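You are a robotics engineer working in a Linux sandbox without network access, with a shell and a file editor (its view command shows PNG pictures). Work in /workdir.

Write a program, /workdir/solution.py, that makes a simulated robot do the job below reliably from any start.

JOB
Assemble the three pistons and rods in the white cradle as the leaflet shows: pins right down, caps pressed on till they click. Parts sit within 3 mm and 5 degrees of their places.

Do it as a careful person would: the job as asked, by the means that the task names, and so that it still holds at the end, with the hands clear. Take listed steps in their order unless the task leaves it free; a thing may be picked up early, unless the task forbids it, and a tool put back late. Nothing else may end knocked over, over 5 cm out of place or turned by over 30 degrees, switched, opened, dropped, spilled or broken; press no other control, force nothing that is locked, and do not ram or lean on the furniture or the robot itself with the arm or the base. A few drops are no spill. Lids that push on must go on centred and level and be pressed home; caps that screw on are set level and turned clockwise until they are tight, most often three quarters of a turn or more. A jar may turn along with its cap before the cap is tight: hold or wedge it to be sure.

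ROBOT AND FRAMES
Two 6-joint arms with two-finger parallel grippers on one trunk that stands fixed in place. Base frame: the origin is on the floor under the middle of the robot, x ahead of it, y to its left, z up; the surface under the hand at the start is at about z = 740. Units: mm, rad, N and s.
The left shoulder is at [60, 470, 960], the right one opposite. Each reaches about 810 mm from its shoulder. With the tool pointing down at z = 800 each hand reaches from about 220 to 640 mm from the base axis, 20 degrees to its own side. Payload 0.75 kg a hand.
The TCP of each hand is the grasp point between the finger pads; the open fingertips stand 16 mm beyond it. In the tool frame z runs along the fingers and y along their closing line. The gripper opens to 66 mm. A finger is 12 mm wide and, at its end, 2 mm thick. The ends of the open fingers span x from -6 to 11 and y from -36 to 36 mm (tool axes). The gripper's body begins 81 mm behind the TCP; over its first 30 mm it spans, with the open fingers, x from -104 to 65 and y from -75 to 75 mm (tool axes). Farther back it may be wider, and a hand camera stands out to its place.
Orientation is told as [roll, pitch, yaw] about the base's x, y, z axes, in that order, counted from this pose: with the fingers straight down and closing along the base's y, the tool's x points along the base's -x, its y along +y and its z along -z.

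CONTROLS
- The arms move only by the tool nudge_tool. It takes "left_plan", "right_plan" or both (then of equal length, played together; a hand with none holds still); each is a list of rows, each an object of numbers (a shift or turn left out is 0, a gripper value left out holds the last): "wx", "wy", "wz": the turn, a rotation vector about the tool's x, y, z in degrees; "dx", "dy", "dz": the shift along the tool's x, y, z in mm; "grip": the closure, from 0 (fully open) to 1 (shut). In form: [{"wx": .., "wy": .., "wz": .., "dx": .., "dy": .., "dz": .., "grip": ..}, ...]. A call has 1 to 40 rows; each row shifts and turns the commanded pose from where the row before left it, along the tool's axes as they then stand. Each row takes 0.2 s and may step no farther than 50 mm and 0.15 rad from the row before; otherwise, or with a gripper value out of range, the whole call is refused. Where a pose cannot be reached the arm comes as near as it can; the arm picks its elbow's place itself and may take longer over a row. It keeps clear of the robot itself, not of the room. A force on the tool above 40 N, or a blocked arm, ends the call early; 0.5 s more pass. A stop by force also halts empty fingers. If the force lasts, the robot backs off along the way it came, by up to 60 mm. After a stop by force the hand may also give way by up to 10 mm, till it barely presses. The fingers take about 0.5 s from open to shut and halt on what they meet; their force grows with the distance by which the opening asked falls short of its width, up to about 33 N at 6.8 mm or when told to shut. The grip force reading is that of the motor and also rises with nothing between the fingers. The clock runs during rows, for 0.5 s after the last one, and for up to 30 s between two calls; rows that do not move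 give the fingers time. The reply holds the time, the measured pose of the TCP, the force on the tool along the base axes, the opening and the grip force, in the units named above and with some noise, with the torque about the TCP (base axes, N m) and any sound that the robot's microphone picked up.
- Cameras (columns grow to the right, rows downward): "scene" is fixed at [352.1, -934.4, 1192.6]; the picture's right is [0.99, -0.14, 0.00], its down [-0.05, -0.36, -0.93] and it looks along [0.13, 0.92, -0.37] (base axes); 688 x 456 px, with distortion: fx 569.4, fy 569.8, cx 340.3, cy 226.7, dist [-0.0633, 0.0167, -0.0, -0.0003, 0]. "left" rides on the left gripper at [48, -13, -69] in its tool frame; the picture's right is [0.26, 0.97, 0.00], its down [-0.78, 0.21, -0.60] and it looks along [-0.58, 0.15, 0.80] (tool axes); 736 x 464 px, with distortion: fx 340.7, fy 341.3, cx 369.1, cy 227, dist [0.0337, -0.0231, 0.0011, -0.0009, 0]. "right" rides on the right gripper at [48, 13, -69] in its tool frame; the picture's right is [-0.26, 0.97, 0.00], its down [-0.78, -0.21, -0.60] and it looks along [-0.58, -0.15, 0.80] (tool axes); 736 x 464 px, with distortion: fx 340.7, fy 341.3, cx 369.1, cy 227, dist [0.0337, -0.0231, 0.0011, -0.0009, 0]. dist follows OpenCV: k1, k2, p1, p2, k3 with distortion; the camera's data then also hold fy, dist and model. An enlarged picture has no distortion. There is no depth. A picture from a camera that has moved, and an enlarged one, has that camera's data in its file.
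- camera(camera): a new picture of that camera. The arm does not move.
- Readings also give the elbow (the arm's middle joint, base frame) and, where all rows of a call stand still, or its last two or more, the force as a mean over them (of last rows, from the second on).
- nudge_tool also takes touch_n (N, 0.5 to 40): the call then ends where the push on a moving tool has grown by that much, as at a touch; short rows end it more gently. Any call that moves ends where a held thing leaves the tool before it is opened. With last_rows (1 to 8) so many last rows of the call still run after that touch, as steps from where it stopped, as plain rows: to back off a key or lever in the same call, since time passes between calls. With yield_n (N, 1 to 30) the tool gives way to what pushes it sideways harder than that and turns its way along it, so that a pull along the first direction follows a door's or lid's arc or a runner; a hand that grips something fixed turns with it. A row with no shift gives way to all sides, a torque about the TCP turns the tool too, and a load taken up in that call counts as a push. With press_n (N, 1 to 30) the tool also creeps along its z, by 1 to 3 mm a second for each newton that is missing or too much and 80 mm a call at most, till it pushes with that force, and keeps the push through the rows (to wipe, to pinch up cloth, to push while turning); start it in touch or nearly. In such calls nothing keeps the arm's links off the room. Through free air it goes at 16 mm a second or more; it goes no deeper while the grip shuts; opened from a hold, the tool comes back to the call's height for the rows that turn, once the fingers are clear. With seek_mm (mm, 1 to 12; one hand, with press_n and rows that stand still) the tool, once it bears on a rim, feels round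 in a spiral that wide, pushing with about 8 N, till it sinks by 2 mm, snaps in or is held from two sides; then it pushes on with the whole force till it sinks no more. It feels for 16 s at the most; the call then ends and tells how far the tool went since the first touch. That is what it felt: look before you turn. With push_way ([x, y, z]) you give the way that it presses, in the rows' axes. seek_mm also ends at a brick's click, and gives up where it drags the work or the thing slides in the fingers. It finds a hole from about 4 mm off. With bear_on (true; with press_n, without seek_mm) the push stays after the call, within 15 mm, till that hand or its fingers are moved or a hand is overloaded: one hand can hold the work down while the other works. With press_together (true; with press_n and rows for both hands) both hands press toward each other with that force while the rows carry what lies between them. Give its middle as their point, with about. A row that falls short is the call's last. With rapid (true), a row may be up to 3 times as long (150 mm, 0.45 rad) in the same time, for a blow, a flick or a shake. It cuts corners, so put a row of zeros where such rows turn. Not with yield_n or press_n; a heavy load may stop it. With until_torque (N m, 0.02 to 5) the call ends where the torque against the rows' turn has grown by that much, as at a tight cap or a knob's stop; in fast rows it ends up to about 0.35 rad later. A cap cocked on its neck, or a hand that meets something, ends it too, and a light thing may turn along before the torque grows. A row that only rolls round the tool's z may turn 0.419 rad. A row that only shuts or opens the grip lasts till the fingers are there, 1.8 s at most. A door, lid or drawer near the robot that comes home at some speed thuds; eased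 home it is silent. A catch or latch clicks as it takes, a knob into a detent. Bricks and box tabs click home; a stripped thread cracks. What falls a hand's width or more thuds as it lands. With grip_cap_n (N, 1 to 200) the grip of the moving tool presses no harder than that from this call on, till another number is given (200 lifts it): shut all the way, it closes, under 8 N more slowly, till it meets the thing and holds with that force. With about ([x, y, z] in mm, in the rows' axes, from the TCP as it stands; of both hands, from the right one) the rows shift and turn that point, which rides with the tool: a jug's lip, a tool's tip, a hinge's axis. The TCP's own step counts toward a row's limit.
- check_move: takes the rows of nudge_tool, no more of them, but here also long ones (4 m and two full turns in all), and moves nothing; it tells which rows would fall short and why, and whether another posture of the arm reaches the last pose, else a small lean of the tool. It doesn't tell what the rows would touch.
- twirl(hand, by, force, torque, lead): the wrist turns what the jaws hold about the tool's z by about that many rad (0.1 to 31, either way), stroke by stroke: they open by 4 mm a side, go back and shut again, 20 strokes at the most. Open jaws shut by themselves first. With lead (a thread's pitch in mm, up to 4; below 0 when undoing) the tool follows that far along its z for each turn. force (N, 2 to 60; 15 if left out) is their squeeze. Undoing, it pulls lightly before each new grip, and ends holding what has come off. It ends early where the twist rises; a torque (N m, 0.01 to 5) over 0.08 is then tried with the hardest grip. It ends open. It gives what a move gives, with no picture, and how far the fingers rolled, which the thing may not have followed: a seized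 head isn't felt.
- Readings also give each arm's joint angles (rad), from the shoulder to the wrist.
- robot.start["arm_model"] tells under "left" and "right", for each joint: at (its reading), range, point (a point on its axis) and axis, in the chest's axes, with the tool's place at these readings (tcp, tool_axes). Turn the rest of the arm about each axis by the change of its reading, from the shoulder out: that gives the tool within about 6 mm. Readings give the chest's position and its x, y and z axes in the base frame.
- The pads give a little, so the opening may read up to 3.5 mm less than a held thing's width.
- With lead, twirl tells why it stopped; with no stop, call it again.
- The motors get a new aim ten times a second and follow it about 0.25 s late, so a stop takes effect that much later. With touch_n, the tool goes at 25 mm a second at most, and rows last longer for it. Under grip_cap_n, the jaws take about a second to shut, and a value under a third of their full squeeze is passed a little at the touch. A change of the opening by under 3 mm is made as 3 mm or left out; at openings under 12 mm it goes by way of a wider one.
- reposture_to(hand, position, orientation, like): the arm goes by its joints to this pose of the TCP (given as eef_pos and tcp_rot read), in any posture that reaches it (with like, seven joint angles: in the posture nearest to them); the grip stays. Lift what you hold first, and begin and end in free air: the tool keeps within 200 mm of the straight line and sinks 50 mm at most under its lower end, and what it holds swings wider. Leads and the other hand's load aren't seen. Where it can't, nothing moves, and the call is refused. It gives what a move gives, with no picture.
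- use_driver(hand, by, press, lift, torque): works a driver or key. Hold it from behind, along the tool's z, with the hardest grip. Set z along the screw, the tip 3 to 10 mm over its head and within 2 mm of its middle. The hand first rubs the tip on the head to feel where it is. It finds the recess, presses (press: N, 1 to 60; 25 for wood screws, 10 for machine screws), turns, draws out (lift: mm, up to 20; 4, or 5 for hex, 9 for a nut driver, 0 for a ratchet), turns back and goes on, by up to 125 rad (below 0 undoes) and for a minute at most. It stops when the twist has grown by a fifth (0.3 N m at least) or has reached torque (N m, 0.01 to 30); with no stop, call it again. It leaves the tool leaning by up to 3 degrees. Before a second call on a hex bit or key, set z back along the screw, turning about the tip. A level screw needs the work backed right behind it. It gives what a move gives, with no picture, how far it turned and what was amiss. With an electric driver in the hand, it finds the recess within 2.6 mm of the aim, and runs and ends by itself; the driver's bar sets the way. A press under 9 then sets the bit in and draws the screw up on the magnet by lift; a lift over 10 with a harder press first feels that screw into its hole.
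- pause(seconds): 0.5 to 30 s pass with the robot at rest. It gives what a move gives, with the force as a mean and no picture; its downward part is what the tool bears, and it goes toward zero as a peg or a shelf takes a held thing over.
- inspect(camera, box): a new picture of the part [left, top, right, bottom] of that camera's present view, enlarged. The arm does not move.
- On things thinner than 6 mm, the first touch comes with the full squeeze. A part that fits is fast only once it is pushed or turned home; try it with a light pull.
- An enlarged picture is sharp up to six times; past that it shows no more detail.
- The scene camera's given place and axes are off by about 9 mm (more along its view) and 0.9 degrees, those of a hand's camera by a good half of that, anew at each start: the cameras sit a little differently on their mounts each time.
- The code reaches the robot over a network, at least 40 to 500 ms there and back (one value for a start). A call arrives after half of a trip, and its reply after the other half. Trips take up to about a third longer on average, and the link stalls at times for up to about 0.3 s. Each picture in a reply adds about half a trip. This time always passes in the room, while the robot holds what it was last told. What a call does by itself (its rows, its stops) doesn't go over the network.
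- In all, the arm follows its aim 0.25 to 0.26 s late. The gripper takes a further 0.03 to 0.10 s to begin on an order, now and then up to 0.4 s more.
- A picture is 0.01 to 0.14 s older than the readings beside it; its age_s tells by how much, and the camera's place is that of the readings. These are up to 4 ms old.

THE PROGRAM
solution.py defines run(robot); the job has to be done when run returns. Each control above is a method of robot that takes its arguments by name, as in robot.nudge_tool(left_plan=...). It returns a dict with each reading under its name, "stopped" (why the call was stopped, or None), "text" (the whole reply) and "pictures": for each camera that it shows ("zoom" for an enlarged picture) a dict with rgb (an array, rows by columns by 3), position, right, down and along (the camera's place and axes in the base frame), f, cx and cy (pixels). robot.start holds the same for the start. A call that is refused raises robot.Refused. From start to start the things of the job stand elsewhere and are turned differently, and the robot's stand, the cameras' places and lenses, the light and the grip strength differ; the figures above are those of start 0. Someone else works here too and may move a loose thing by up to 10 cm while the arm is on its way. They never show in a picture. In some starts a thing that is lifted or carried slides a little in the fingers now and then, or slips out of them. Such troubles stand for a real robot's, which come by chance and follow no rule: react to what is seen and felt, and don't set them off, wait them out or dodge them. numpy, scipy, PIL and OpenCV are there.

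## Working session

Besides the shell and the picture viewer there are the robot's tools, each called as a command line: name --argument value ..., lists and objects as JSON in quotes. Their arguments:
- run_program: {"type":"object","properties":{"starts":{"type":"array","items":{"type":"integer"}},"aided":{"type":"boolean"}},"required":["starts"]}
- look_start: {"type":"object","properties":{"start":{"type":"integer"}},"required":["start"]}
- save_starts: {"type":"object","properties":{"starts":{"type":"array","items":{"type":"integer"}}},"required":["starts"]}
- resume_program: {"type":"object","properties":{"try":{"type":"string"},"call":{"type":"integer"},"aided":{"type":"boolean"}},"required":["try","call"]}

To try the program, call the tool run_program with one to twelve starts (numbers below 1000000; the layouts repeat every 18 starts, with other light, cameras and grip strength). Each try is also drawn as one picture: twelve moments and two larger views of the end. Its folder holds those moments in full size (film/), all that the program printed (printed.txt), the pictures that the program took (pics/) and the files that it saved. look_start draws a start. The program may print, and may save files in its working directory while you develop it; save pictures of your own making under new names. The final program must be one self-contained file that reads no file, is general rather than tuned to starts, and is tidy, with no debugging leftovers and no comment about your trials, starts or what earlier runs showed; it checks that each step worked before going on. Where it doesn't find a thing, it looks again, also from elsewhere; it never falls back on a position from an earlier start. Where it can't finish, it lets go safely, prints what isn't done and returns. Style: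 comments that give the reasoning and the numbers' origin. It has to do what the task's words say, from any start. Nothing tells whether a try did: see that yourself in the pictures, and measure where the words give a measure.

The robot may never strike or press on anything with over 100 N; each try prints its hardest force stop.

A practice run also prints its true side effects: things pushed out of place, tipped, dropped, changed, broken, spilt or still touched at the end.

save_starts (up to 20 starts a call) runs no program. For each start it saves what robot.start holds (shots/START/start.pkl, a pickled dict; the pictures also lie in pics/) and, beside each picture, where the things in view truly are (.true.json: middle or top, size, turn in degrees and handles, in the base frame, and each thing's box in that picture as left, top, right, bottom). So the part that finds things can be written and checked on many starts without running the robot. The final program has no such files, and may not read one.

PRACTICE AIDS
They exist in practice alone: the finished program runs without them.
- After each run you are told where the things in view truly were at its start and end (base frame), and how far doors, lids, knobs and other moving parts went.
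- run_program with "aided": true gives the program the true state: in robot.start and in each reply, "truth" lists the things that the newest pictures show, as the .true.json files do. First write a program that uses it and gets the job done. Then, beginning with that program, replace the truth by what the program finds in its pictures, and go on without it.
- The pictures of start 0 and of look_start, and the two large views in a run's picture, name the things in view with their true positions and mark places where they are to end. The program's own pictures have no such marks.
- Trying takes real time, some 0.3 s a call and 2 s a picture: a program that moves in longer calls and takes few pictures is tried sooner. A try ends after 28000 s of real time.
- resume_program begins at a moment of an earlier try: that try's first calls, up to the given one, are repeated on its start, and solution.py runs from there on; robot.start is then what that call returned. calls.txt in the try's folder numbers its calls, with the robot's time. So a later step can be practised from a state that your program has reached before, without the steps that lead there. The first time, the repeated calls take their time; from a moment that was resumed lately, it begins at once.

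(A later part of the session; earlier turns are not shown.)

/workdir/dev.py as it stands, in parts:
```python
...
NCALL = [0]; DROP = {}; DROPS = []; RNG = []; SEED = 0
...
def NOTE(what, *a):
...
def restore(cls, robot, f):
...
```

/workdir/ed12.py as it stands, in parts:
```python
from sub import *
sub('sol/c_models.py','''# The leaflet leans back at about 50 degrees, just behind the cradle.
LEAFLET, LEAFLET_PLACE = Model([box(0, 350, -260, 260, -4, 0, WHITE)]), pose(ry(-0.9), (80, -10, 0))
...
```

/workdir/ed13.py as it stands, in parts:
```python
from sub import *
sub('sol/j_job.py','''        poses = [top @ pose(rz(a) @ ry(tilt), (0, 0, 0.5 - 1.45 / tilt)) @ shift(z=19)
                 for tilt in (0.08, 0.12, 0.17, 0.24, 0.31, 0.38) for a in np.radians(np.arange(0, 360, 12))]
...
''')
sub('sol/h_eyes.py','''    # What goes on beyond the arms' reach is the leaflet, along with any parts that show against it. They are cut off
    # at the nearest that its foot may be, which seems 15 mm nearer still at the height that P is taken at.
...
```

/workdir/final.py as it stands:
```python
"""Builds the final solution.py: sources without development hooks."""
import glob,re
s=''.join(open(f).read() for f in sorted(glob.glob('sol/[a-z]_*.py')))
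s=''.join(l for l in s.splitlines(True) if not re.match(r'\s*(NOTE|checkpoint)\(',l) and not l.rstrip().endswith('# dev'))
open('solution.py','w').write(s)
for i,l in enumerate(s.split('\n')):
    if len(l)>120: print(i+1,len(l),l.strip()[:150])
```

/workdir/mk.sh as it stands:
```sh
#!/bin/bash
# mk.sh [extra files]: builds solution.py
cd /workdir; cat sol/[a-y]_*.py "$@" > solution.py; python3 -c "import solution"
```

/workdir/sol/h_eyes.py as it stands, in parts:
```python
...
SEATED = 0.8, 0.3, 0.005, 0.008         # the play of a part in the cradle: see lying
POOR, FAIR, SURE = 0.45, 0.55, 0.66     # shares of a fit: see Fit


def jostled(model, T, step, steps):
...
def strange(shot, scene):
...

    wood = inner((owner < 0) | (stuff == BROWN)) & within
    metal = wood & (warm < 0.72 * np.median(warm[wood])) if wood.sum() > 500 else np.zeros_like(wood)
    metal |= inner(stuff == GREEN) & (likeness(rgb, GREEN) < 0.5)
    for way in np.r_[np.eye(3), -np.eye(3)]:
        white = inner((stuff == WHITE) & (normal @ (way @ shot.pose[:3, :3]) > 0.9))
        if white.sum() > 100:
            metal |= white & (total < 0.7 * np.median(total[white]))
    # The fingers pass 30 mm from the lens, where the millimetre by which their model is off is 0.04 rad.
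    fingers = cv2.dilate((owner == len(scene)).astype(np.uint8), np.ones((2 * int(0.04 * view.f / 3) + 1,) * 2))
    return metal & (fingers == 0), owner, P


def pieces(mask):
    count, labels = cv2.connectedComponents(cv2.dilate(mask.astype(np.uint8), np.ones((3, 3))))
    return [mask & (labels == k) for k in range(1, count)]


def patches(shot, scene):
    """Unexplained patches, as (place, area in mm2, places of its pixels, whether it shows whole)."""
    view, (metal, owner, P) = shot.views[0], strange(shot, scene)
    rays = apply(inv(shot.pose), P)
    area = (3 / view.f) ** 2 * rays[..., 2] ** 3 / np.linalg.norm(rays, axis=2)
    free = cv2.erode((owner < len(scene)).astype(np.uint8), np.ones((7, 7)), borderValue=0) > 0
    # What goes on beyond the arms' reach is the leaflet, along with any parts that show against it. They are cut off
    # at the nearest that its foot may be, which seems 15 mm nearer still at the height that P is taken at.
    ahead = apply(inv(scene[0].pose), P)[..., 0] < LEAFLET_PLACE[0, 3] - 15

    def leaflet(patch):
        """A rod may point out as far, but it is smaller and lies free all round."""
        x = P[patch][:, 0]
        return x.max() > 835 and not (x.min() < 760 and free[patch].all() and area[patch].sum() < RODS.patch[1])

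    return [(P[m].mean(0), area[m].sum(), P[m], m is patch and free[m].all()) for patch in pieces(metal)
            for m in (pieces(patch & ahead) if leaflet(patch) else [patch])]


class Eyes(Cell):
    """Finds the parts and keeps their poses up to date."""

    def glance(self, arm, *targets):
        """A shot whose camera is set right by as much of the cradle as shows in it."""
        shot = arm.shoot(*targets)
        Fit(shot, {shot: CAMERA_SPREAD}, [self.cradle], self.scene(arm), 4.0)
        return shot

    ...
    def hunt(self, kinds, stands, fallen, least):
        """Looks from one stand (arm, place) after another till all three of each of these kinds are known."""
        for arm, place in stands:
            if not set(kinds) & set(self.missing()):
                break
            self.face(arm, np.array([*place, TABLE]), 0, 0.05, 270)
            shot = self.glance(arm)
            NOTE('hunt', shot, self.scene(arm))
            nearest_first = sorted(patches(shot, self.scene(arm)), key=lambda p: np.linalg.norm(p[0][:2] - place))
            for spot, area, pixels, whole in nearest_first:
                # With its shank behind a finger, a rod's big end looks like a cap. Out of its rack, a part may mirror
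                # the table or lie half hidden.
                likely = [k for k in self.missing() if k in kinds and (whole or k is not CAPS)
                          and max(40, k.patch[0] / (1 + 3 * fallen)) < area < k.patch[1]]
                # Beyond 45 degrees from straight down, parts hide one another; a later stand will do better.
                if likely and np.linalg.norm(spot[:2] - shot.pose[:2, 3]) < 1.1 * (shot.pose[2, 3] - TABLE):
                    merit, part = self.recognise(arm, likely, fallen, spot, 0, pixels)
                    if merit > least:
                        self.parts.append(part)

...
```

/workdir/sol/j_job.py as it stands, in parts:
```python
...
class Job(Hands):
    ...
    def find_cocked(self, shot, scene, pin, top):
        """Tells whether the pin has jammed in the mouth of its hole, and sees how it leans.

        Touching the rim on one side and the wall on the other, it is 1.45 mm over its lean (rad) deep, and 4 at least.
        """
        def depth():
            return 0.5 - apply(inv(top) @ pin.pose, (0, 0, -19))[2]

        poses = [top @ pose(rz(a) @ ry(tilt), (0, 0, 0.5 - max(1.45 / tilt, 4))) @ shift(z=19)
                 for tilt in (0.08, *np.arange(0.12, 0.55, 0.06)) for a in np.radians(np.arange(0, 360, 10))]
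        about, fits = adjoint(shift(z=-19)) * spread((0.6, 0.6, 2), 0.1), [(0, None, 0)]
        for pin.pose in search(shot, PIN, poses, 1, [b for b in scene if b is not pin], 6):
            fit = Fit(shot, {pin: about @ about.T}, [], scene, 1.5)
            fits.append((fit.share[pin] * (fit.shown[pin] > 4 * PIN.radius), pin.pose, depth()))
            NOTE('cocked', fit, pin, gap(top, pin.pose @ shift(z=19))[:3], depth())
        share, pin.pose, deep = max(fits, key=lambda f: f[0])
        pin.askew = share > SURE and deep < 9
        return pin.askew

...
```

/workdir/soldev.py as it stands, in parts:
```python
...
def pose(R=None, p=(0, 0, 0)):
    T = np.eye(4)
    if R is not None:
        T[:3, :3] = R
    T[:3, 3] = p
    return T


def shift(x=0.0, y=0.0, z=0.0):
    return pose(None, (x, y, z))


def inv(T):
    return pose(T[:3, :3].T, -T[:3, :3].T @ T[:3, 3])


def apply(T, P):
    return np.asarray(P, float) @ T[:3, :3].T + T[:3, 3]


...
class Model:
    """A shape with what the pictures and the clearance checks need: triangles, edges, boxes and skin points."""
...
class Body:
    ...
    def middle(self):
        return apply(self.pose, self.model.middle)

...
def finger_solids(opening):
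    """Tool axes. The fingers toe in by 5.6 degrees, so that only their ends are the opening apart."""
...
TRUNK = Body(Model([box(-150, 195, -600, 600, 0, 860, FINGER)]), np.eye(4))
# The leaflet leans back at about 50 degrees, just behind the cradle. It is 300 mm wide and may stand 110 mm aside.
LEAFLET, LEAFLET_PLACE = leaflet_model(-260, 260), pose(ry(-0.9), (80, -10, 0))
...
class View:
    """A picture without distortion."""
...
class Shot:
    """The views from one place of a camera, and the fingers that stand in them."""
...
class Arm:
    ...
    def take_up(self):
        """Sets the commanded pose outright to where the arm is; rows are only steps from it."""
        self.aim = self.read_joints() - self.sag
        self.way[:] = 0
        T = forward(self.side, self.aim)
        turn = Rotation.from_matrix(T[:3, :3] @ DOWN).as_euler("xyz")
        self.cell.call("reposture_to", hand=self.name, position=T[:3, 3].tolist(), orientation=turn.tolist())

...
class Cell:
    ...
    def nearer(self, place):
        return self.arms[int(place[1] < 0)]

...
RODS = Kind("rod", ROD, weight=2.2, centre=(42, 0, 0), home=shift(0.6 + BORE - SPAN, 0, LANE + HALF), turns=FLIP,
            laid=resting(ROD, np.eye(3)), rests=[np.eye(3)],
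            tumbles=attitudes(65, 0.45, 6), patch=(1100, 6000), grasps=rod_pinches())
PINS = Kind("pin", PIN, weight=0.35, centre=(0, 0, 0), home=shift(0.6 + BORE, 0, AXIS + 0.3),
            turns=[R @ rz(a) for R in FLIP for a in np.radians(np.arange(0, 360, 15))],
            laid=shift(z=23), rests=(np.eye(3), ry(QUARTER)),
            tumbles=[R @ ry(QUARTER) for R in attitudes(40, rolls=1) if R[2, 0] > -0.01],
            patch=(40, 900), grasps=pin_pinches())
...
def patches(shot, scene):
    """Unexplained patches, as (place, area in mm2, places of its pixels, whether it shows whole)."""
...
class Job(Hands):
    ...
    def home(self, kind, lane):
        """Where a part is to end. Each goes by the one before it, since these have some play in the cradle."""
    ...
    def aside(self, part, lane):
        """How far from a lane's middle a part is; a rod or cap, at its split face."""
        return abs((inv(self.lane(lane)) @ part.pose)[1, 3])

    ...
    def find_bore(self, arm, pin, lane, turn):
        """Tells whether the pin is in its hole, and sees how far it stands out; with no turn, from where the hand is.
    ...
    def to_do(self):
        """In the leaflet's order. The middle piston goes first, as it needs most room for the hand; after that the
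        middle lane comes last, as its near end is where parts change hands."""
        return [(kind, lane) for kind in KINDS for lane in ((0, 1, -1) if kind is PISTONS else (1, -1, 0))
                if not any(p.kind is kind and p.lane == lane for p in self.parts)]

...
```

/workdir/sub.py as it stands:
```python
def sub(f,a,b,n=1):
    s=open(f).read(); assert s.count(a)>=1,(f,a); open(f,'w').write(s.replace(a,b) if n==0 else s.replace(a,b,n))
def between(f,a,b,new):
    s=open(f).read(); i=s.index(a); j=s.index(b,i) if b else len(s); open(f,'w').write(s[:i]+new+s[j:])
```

View /tmp/a.png

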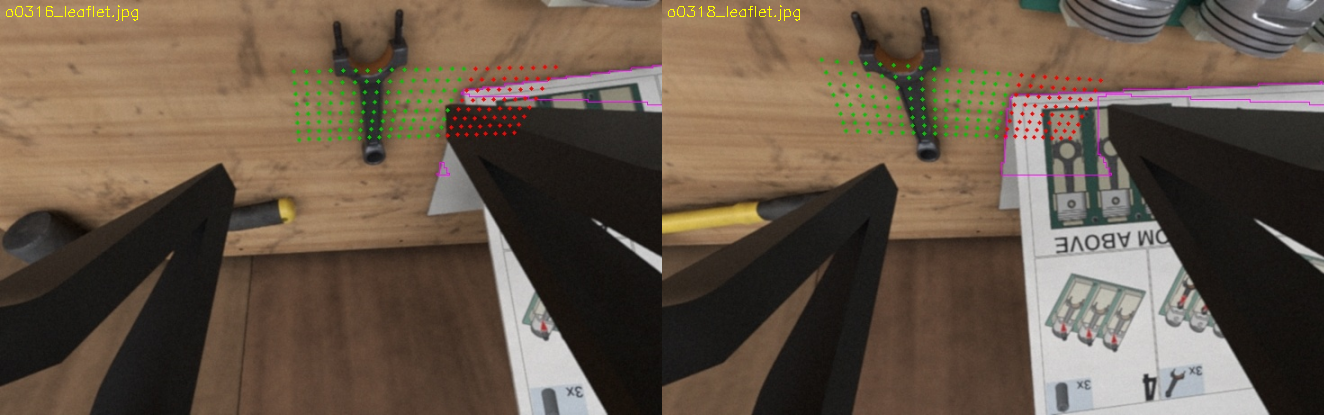

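```bash
cd /workdir; python3 - <<'E'
from sub import *
sub('sol/c_models.py','just behind the cradle. It is 300 mm wide and may stand 110 mm aside.','just behind the cradle and to either side of its middle.')
E
cat > exp10.py <<'E'
import glob
def run(robot):
    job=restore(Job,robot,glob.glob('/workdir/runs/078_start227/ck_*_survey.pkl')[0]); SURVEYED[:]=[job]; NCALL[0]=305
    for a in job.arms: a.take_up()
    for kind,lane in job.to_do()[:3]:
        p=next(p for p in job.parts if p.kind is kind and p.lane is None)
        p.pose=job.home(kind,lane); p.lane=lane; p.place=inv(job.cradle.pose)@p.pose
    pin=next(p for p in job.parts if p.kind is PINS)
    for lane in (-1,0,1):
        for turn in (0.5,-0.2,0): print(lane,turn,job.find_bore(job.nearer(job.lane(lane)[:3,3]),pin,lane,turn),end='; ')
E
./mk.sh dev.py exp10.py; cat sol/[a-y]_*.py dev.py > soldev.py; cat sol_bak12/[a-y]_*.py dev.py > sol_old_dev.py; cat > t63.py <<'E'
import soldev as N, sol_old_dev as O, glob, pickle, numpy as np
class R: start={}
def go(M,d,dx=0):
    pickle.dump(d['state'],open('/tmp/s.pkl','wb')); job=M.restore(M.Job,R,'/tmp/s.pkl'); s=d['shot']
    shot=M.Shot(M.shift(dx)@s['pose'],[M.View(v) for v in s['views']],(M.Model(M.finger_solids(s['opening'])),M.inv(s['mount'])))
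    scene=[job.cradle,*job.parts,*job.racks]
    for b in scene: b.pose=M.shift(dx)@b.pose
    return [(p[0][:2].round().tolist(),round(p[1])) for p in M.patches(shot,scene) if p[1]>40]
fs=sorted(glob.glob('runs/*/hunt*.pkl')); print(len(fs)); n=0
for f in fs[::max(1,len(fs)//70)]:
    d=pickle.load(open(f,'rb')); a,b=go(O,d),go(N,d); n+=1
    if a!=b: print(f,[x for x in a if x not in b],[x for x in b if x not in a])
print('compared',n)
d=pickle.load(open('runs/081_start227/hunt0313.pkl','rb')); print('far rod',go(O,d,35),go(N,d,35))
E
timeout 120 python3 t63.py
```

```text
196
runs/068_start209/hunt0069.pkl [] [([795.0, 236.0], 2999)]
runs/069_start319/hunt0063.pkl [] [([804.0, -122.0], 2738)]
runs/069_start335/hunt0057.pkl [] [([811.0, -157.0], 986)]
runs/076_start208/hunt0418.pkl [] [([795.0, 284.0], 3736)]
runs/076_start208/hunt0432.pkl [] [([794.0, 268.0], 5680)]
runs/076_start208/hunt0446.pkl [] [([790.0, -97.0], 3272)]
runs/076_start208/hunt0495.pkl [] [([790.0, -91.0], 3748)]
runs/076_start208/hunt0501.pkl [] [([789.0, -87.0], 4766)]
runs/076_start208/hunt0524.pkl [] [([790.0, -89.0], 3805)]
runs/076_start208/hunt0530.pkl [] [([788.0, -86.0], 4763)]
runs/076_start208/hunt0536.pkl [] [([794.0, 272.0], 5019)]
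runs/076_start208/hunt0555.pkl [] [([789.0, 278.0], 2836)]
runs/076_start208/hunt0582.pkl [] [([788.0, -98.0], 3391)]
runs/076_start208/hunt0615.pkl [] [([788.0, -98.0], 3429)]
runs/076_start208/hunt0700.pkl [] [([798.0, -94.0], 2344)]
runs/076_start208/hunt0733.pkl [] [([799.0, -95.0], 2259)]
runs/076_start208/hunt0745.pkl [] [([791.0, -95.0], 2355)]
runs/078_start227/hunt0057.pkl [] [([795.0, -139.0], 3471)]
compared 98
far rod [] [([782.0, -251.0], 1718)]
```

resume_program --try "077_start227" --call 309

```text
start 227: the program ran to its end; ended at 492 s after 39 calls; force stops 0; side effects: none; picture: runs/082_start227/film.png
truly, at the start (base frame, mm): piston middle [627.0, 345.0, 779.0], turned -90.0 degrees; connecting rod middle [674.0, -246.0, 748.0], turned -80.0 degrees; gudgeon pin middle [492.0, 285.0, 763.0], turned -90.0 degrees; piston middle [626.0, 255.0, 779.0], turned -90.0 degrees; connecting rod middle [595.0, -347.0, 748.0], turned -87.0 degrees; gudgeon pin middle [492.0, 237.0, 763.0], turned -90.0 degrees; piston middle [625.0, 165.0, 779.0], turned -90.0 degrees; connecting rod middle [583.0, -432.0, 748.0], turned -87.0 degrees; gudgeon pin middle [491.0, 189.0, 763.0], turned -90.0 degrees; big-end cap middle [411.0, -244.0, 748.0], turned -78.0 degrees; big-end cap middle [418.0, -360.0, 748.0], turned -67.0 degrees; big-end cap middle [468.0, -465.0, 748.0], turned -71.0 degrees
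truly, at the end (base frame, mm): piston middle [642.0, -134.0, 779.0], turned -91.0 degrees; connecting rod middle [761.0, -252.0, 748.0], turned -81.0 degrees; gudgeon pin middle [492.0, 285.0, 763.0], turned -90.0 degrees; piston middle [644.0, 46.0, 779.0], turned -90.0 degrees; connecting rod middle [595.0, -347.0, 748.0], turned -87.0 degrees; gudgeon pin middle [492.0, 237.0, 763.0], turned -90.0 degrees; piston middle [644.0, -44.0, 779.0], turned -90.0 degrees; connecting rod middle [583.0, -432.0, 748.0], turned -87.0 degrees; gudgeon pin middle [491.0, 189.0, 763.0], turned -90.0 degrees; big-end cap middle [411.0, -244.0, 748.0], turned -78.0 degrees; big-end cap middle [418.0, -360.0, 748.0], turned -67.0 degrees; big-end cap middle [468.0, -465.0, 748.0], turned -71.0 degrees; leaflet middle [827.0, 48.0, 873.0], turned -84.0 degrees
-1 0.5 False; -1 -0.2 False; -1 0 False; 0 0.5 False; 0 -0.2 False; 0 0 False; 1 0.5 False; 1 -0.2 False; 1 0 False;
```

```bash
cd /workdir; d=$(ls -d runs/082*); grep "bore\|cocked" $d/log.txt | cut -c1-100 | awk '/bore/{printf "\n%s bore %.2f:",$1,$3} /cocked/{printf " %s/%s(d%s)",$4,$6,$(NF-2)}'
```

```text
[311] bore 0.05: 0.34/134(d5.1) 0.39/104(d5.3) 0.32/117(d4.9) 0.32/135(d5.1) 0.30/136(d4.7) 0.33/108(d5.2)
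[315] bore 0.12: 0.38/136(d4.7) 0.42/134(d4.8) 0.44/135(d4.9) 0.45/133(d4.9) 0.50/112(d18.0) 0.40/113(d18.7)
[319] bore 0.00: 0.51/133(d4.7) 0.52/135(d4.8) 0.50/110(d19.4) 0.51/134(d5.1) 0.42/113(d19.1) 0.47/112(d19.2)
[323] bore 0.04: 0.33/134(d5.0) 0.38/114(d4.9) 0.32/109(d4.9) 0.28/107(d4.7) 0.40/104(d5.4) 0.35/110(d5.2)
[327] bore 0.01: 0.45/134(d5.0) 0.45/110(d19.3) 0.43/135(d4.7) 0.45/111(d19.2) 0.41/112(d18.2) 0.43/109(d19.4)
[331] bore 0.02: 0.43/136(d5.0) 0.40/114(d19.5) 0.39/113(d19.6) 0.40/135(d4.8) 0.39/114(d19.6) 0.40/113(d19.6)
[336] bore 0.05: 0.29/117(d5.2) 0.25/129(d5.1) 0.23/110(d5.2) 0.28/130(d4.5) 0.29/136(d5.4) 0.22/128(d4.9)
[340] bore 0.01: 0.55/138(d4.2) 0.51/137(d5.2) 0.42/136(d5.1) 0.51/133(d4.1) 0.47/118(d19.2) 0.51/135(d4.9)
[344] bore 0.02: 0.57/117(d19.7) 0.56/118(d19.7) 0.54/117(d19.0) 0.54/118(d19.7) 0.50/117(d19.1) 0.56/118(d19.6)
```

```bash
cd /workdir; python3 - <<'E'
from sub import *
sub('sol/h_eyes.py','''    free = cv2.erode((owner < len(scene)).astype(np.uint8), np.ones((7, 7)), borderValue=0) > 0
''','''    margin = np.ones((2 * int(FINGER_RIM * view.f / 3) + 5,) * 2)
    free = cv2.erode((owner < len(scene)).astype(np.uint8), margin, borderValue=0) > 0
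''')
sub('sol/h_eyes.py','''    # The fingers pass 30 mm from the lens, where the millimetre by which their model is off is 0.04 rad.
    fingers = cv2.dilate((owner == len(scene)).astype(np.uint8), np.ones((2 * int(0.04 * view.f / 3) + 1,) * 2))
''','''    fingers = cv2.dilate((owner == len(scene)).astype(np.uint8), np.ones((2 * int(FINGER_RIM * view.f / 3) + 1,) * 2))
''')
sub('sol/h_eyes.py','''# shares of a fit: see Fit
''','''# shares of a fit: see Fit
FINGER_RIM = 0.04                       # rad: the millimetre by which the fingers' model is off, 30 mm from the lens
''')
sub('sol/j_job.py','''        Touching the rim on one side and the wall on the other, it is 1.45 mm over its lean (rad) deep, and 4 at least.
''','''        Touching the rim on one side and the wall on the other, it is 1.45 mm over its lean (rad) deep, and 4 at least.
        Its fit has a share of nearly 0.9, while the rings and the leaflet behind an empty hole give up to 0.6.
''')
sub('sol/j_job.py','''        pin.askew = share > SURE and deep < 9
''','''        pin.askew = share > 0.7 and deep < 9 and len(pin.missed) < 4     # after four vain grasps, it isn't there
''')
sub('t63.py',"round(p[1])) for p","round(p[1]),bool(p[3] and 350<p[1]<1900)) for p")
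E
cat sol/[a-y]_*.py dev.py > soldev.py; timeout 120 python3 t63.py; python3 final.py; grep -c "NOTE\|checkpoint\|pickle\|truth" solution.py; diff final_v6.py solution.py
```

```text
196
runs/068_start209/hunt0046.pkl [([574.0, -429.0], 1418, True), ([678.0, -236.0], 916, True)] [([574.0, -429.0], 1418, False), ([678.0, -236.0], 916, False)]
runs/069_start209/hunt0046.pkl [([573.0, -428.0], 1348, True), ([680.0, -237.0], 962, True)] [([573.0, -428.0], 1348, False), ([680.0, -237.0], 962, False)]
runs/069_start306/hunt0046.pkl [([378.0, -172.0], 720, True), ([589.0, -393.0], 632, True), ([562.0, -245.0], 521, True), ([663.0, -242.0], 593, True)] [([378.0, -172.0], 720, False), ([589.0, -393.0], 632, False), ([562.0, -245.0], 521, False), ([663.0, -242.0], 593, False)]
runs/069_start307/hunt0046.pkl [([554.0, -417.0], 1040, True), ([523.0, -239.0], 351, True), ([643.0, -235.0], 1023, True)] [([554.0, -417.0], 1040, False), ([523.0, -239.0], 351, False), ([643.0, -235.0], 1023, False)]
runs/069_start307/hunt0069.pkl [([613.0, 366.0], 1256, True)] [([613.0, 366.0], 1256, False)]
runs/069_start308/hunt0046.pkl [([582.0, -246.0], 677, True)] [([582.0, -246.0], 677, False)]
runs/069_start308/hunt0055.pkl [([680.0, -439.0], 1762, True)] [([680.0, -439.0], 1762, False)]
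runs/069_start309/hunt0050.pkl [([644.0, -440.0], 1059, True)] [([644.0, -440.0], 1059, False)]
runs/069_start317/hunt0046.pkl [([575.0, -428.0], 1633, True), ([675.0, -238.0], 1154, True)] [([575.0, -428.0], 1633, False), ([675.0, -238.0], 1154, False)]
runs/069_start319/hunt0046.pkl [([598.0, -444.0], 1222, True)] [([598.0, -444.0], 1222, False)]
runs/069_start335/hunt0050.pkl [([580.0, -345.0], 1474, True)] [([580.0, -345.0], 1474, False)]
runs/069_start335/hunt0057.pkl [([467.0, -461.0], 596, True)] [([467.0, -461.0], 596, False)]
runs/069_start335/hunt0065.pkl [([629.0, 372.0], 1056, True)] [([629.0, 372.0], 1056, False)]
runs/076_start208/hunt0641.pkl [([763.0, -102.0], 859, True)] [([763.0, -102.0], 859, False)]
runs/076_start208/hunt0678.pkl [([567.0, 112.0], 393, True)] [([567.0, 112.0], 393, False)]
runs/076_start208/hunt0711.pkl [([567.0, 111.0], 414, True)] [([567.0, 111.0], 414, False)]
runs/076_start208/hunt0739.pkl [([759.0, -100.0], 891, True)] [([759.0, -100.0], 891, False)]
runs/078_start215/hunt0046.pkl [([460.0, -303.0], 510, True), ([643.0, -240.0], 1113, True)] [([460.0, -303.0], 510, False), ([643.0, -240.0], 1113, False)]
runs/078_start215/hunt0054.pkl [([694.0, -456.0], 1378, True)] [([694.0, -456.0], 1378, False)]
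runs/078_start227/hunt0050.pkl [([570.0, -346.0], 1396, True)] [([570.0, -346.0], 1396, False)]
runs/078_start227/hunt0057.pkl [([464.0, -460.0], 753, True)] [([464.0, -460.0], 753, False)]
runs/078_start227/hunt0066.pkl [([624.0, 369.0], 1186, True)] [([624.0, 369.0], 1186, False)]
compared 98
far rod [] [([782.0, -251.0], 1718, True)]
0
381a382,385
> def leaflet_model(*sides):
>     return Model([box(0, 350, min(sides), max(sides), -4, 0, WHITE)])
> 
> 
393,394c397,398
< # The leaflet leans back at about 50 degrees, just behind the cradle.
< LEAFLET, LEAFLET_PLACE = Model([box(0, 350, -260, 260, -4, 0, WHITE)]), pose(ry(-0.9), (80, -10, 0))
---
> # The leaflet leans back at about 50 degrees, just behind the cradle and to either side of its middle.
> LEAFLET, LEAFLET_PLACE = leaflet_model(-260, 260), pose(ry(-0.9), (80, -10, 0))
1263a1268
> FINGER_RIM = 0.04                       # rad: the millimetre by which the fingers' model is off, 30 mm from the lens
1308,1309c1313
<     # The fingers pass 30 mm from the lens, where the millimetre by which their model is off is 0.04 rad.
<     fingers = cv2.dilate((owner == len(scene)).astype(np.uint8), np.ones((2 * int(0.04 * view.f / 3) + 1,) * 2))
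---
>     fingers = cv2.dilate((owner == len(scene)).astype(np.uint8), np.ones((2 * int(FINGER_RIM * view.f / 3) + 1,) * 2))
1323c1327,1328
<     free = cv2.erode((owner < len(scene)).astype(np.uint8), np.ones((7, 7)), borderValue=0) > 0
---
>     margin = np.ones((2 * int(FINGER_RIM * view.f / 3) + 5,) * 2)
>     free = cv2.erode((owner < len(scene)).astype(np.uint8), margin, borderValue=0) > 0
1326a1332,1337
> 
>     def leaflet(patch):
>         """A rod may point out as far, but it is smaller and lies free all round."""
>         x = P[patch][:, 0]
>         return x.max() > 835 and not (x.min() < 760 and free[patch].all() and area[patch].sum() < RODS.patch[1])
> 
1328c1339
<             for m in (pieces(patch & ahead) if P[patch][:, 0].max() > 835 else [patch])]
---
>             for m in (pieces(patch & ahead) if leaflet(patch) else [patch])]
1471a1483,1501
>     def trim_leaflet(self, arm):
>         """The leaflet's model spans all places where it may stand, and so may bar the way to a part beside it.
> 
>         This cuts it back, on an arm's side, to 20 mm beyond where the table begins to show bare: the leaflet may be
>         turned by 0.2 rad, and a hand passes no more than 100 mm of it.
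>         """
>         foot, scene = self.cradle.pose @ shift(*LEAFLET_PLACE[:3, 3]), self.scene(arm)
>         ys = np.arange(40, 261, 10) * arm.side
>         for aim in (220, 120):
>             self.face(arm, apply(foot, (85, aim * arm.side, 0)), 0, 0.3, 290)
>             shot = self.glance(arm)
>             (metal, owner, _), view = strange(shot, scene), shot.views[0]
>             uv = view.project(apply(inv(shot.pose) @ foot, [(x, y, 0) for y in ys for x in range(40, 111, 10)]))
>             u, v = (uv.T * view.inside(uv) / 3).astype(int)
>             bare = (view.inside(uv) & ~metal[v, u] & (owner[v, u] < len(scene))).reshape(len(ys), -1).all(1)
>             known = sorted(self.leaflet.model.skin[:, 1], key=lambda y: y * arm.side)
>             ends = [known[-1], *ys[2:][bare[2:] & bare[1:-1] & bare[:-2]]]
>             self.leaflet.model = leaflet_model(known[0], min(ends, key=abs))
> 
1781c1811,1812
<         return part.clicked or inside and not part.unsure
---
>         # A push would only jam a cocked pin the harder; it comes out freely.
>         return part.clicked or inside and not part.unsure and not (part.kind is PINS and part.askew and x[2] > 24)
2010,2011c2041,2046
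<             if max(contrasts) > 0.5:
<                 pin.pose, pin.askew = places[np.argmax(contrasts)] @ shift(z=-19), False
---
>             best, dark = places[np.argmax(contrasts)], max(contrasts) > 0.5
>             # Leaning towards the camera, a cocked pin's end may seem to be no more than 6 mm out.
>             if not (dark and gap(top, best)[2] < 6) and self.find_cocked(shot, self.scene(arm), pin, top):
>                 return True
>             if dark:
>                 pin.pose, pin.askew = best @ shift(z=-19), False
2015a2051,2069
>     def find_cocked(self, shot, scene, pin, top):
>         """Tells whether the pin has jammed in the mouth of its hole, and sees how it leans.
> 
>         Touching the rim on one side and the wall on the other, it is 1.45 mm over its lean (rad) deep, and 4 at least.
>         Its fit has a share of nearly 0.9, while the rings and the leaflet behind an empty hole give up to 0.6.
>         """
>         def depth():
>             return 0.5 - apply(inv(top) @ pin.pose, (0, 0, -19))[2]
> 
>         poses = [top @ pose(rz(a) @ ry(tilt), (0, 0, 0.5 - max(1.45 / tilt, 4))) @ shift(z=19)
>                  for tilt in (0.08, *np.arange(0.12, 0.55, 0.06)) for a in np.radians(np.arange(0, 360, 10))]
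>         about, fits = adjoint(shift(z=-19)) * spread((0.6, 0.6, 2), 0.1), [(0, None, 0)]
>         for pin.pose in search(shot, PIN, poses, 1, [b for b in scene if b is not pin], 6):
>             fit = Fit(shot, {pin: about @ about.T}, [], scene, 1.5)
>             fits.append((fit.share[pin] * (fit.shown[pin] > 4 * PIN.radius), pin.pose, depth()))
>         share, pin.pose, deep = max(fits, key=lambda f: f[0])
>         pin.askew = share > 0.7 and deep < 9 and len(pin.missed) < 4     # after four vain grasps, it isn't there
>         return pin.askew
> 
2069a2124,2125
>             if self.leaflet.distance(part.middle, 100) < 100:
>                 self.trim_leaflet(self.nearer(part.middle))
```

```bash
cd /workdir; python3 - <<'E'
from sub import *
sub('t63.py',"if p[1]>40]","if p[1]>40 and np.linalg.norm(p[0][:2]-shot.pose[:2,3])<1.1*(shot.pose[2,3]-M.TABLE)]")
sub('t63.py',"fs[::max(1,len(fs)//70)]","fs")
E
timeout 200 python3 t63.py
```

```text
196
runs/068_start209/hunt0050.pkl [([578.0, -345.0], 1451, True)] [([578.0, -345.0], 1451, False)]
runs/068_start209/hunt0057.pkl [([465.0, -460.0], 551, True)] [([465.0, -460.0], 551, False)]
runs/068_start209/hunt0065.pkl [([631.0, 369.0], 1196, True)] [([631.0, 369.0], 1196, False)]
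runs/069_start209/hunt0050.pkl [([578.0, -345.0], 1405, True)] [([578.0, -345.0], 1405, False)]
runs/069_start209/hunt0057.pkl [([466.0, -460.0], 553, True)] [([466.0, -460.0], 553, False)]
runs/069_start209/hunt0065.pkl [([632.0, 371.0], 1262, True)] [([632.0, 371.0], 1262, False)]
runs/069_start306/hunt0046.pkl [([378.0, -172.0], 720, True), ([562.0, -245.0], 521, True)] [([378.0, -172.0], 720, False), ([562.0, -245.0], 521, False)]
runs/069_start306/hunt0051.pkl [([611.0, -383.0], 1475, True)] [([611.0, -383.0], 1475, False)]
runs/069_start307/hunt0046.pkl [([554.0, -417.0], 1040, True), ([523.0, -239.0], 351, True)] [([554.0, -417.0], 1040, False), ([523.0, -239.0], 351, False)]
runs/069_start307/hunt0051.pkl [([570.0, -335.0], 1305, True)] [([570.0, -335.0], 1305, False)]
runs/069_start307/hunt0069.pkl [([613.0, 366.0], 1256, True)] [([613.0, 366.0], 1256, False)]
runs/069_start308/hunt0046.pkl [([582.0, -246.0], 677, True)] [([582.0, -246.0], 677, False)]
runs/069_start308/hunt0051.pkl [([611.0, -343.0], 661, True)] [([611.0, -343.0], 661, False)]
runs/069_start308/hunt0055.pkl [([680.0, -439.0], 1762, True)] [([680.0, -439.0], 1762, False)]
runs/069_start309/hunt0050.pkl [([644.0, -440.0], 1059, True)] [([644.0, -440.0], 1059, False)]
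runs/069_start309/hunt0054.pkl [([659.0, -440.0], 1729, True), ([676.0, -321.0], 1574, True)] [([659.0, -440.0], 1729, False), ([676.0, -321.0], 1574, False)]
runs/069_start317/hunt0050.pkl [([580.0, -346.0], 1666, True)] [([580.0, -346.0], 1666, False)]
runs/069_start317/hunt0057.pkl [([466.0, -461.0], 742, True)] [([466.0, -461.0], 742, False)]
runs/069_start319/hunt0050.pkl [([605.0, -445.0], 1685, True)] [([605.0, -445.0], 1685, False)]
runs/069_start335/hunt0050.pkl [([580.0, -345.0], 1474, True)] [([580.0, -345.0], 1474, False)]
runs/069_start335/hunt0057.pkl [([467.0, -461.0], 596, True)] [([467.0, -461.0], 596, False)]
runs/069_start335/hunt0065.pkl [([629.0, 372.0], 1056, True)] [([629.0, 372.0], 1056, False)]
runs/076_start208/hunt0421.pkl [([532.0, 92.0], 1105, True)] [([532.0, 92.0], 1105, False)]
runs/076_start208/hunt0428.pkl [([526.0, 103.0], 672, True)] [([526.0, 103.0], 672, False)]
runs/076_start208/hunt0442.pkl [([542.0, 113.0], 1887, True)] [([542.0, 113.0], 1887, False)]
runs/076_start208/hunt0563.pkl [([433.0, -271.0], 621, True)] [([433.0, -271.0], 621, False)]
runs/076_start208/hunt0678.pkl [([567.0, 112.0], 393, True)] [([567.0, 112.0], 393, False)]
runs/076_start208/hunt0711.pkl [([567.0, 111.0], 414, True)] [([567.0, 111.0], 414, False)]
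runs/078_start215/hunt0046.pkl [([460.0, -303.0], 510, True)] [([460.0, -303.0], 510, False)]
runs/078_start215/hunt0050.pkl [([571.0, -354.0], 1182, True)] [([571.0, -354.0], 1182, False)]
runs/078_start215/hunt0054.pkl [([694.0, -456.0], 1378, True)] [([694.0, -456.0], 1378, False)]
runs/078_start215/hunt0065.pkl [([620.0, 367.0], 1558, True)] [([620.0, 367.0], 1558, False)]
runs/078_start227/hunt0050.pkl [([570.0, -346.0], 1396, True)] [([570.0, -346.0], 1396, False)]
runs/078_start227/hunt0057.pkl [([464.0, -460.0], 753, True)] [([464.0, -460.0], 753, False)]
runs/078_start227/hunt0066.pkl [([624.0, 369.0], 1186, True)] [([624.0, 369.0], 1186, False)]
compared 196
far rod [] [([782.0, -251.0], 1718, True)]
```

```bash
cd /workdir; python3 - <<'E'
from sub import *
between('sol/h_eyes.py','''    margin = np.ones((2 * int(FINGER_RIM * view.f / 3) + 5,) * 2)''','''class Eyes''','''    # What goes on beyond the arms' reach is the leaflet, along with any parts that show against it. They are cut off
    # at the nearest that its foot may be, which seems 15 mm nearer still at the height that P is taken at.
    ahead = apply(inv(scene[0].pose), P)[..., 0] < LEAFLET_PLACE[0, 3] - 15
    inner, free = (cv2.erode((owner < len(scene)).astype(np.uint8), np.ones((n, n)), borderValue=0) > 0
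                   for n in (7, 2 * int(FINGER_RIM * view.f / 3) + 5))

    def leaflet(patch):
        """A rod may point out as far, but it is smaller and lies free all round."""
        x = P[patch][:, 0]
        return x.max() > 835 and not (x.min() < 760 and free[patch].all() and area[patch].sum() < RODS.patch[1])

    return [(P[m].mean(0), area[m].sum(), P[m], m is patch and inner[m].all()) for patch in pieces(metal)
            for m in (pieces(patch & ahead) if leaflet(patch) else [patch])]


''')
sub('sol/h_eyes.py','''                # With its shank behind a finger, a rod's big end looks like a cap. Out of its rack, a part may mirror
''','''                # With its shank out of view, a rod's big end looks like a cap. Out of its rack, a part may mirror
''')
sub('sol/j_job.py','''        Touching the rim on one side and the wall on the other, it is 1.45 mm over its lean (rad) deep, and 4 at least.
        Its fit has a share of nearly 0.9, while the rings and the leaflet behind an empty hole give up to 0.6.
''','''        It then touches the rim on one side and the wall on the other, so that its depth is 1.45 mm divided by its lean
        (rad), from 4 to 9 mm. Its fit has a share of nearly 0.9; the edges behind an empty hole give up to 0.6.
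''')
sub('t63.py'," and np.linalg.norm(p[0][:2]-shot.pose[:2,3])<1.1*(shot.pose[2,3]-M.TABLE)]","]")
E
cat sol/[a-y]_*.py dev.py > soldev.py; timeout 200 python3 t63.py; python3 final.py; grep -c "NOTE\|checkpoint\|pickle\|truth" solution.py; awk 'length>120' solution.py | wc -l; python3 -c "import solution"; cp solution.py final_v7.py; cp -r sol sol_bak13; md5sum solution.py
```

```text
196
compared 196
far rod [] [([782.0, -251.0], 1718, True)]
0
0
d26f2f20f070b98c78757c3a9f9987fd  solution.py
```

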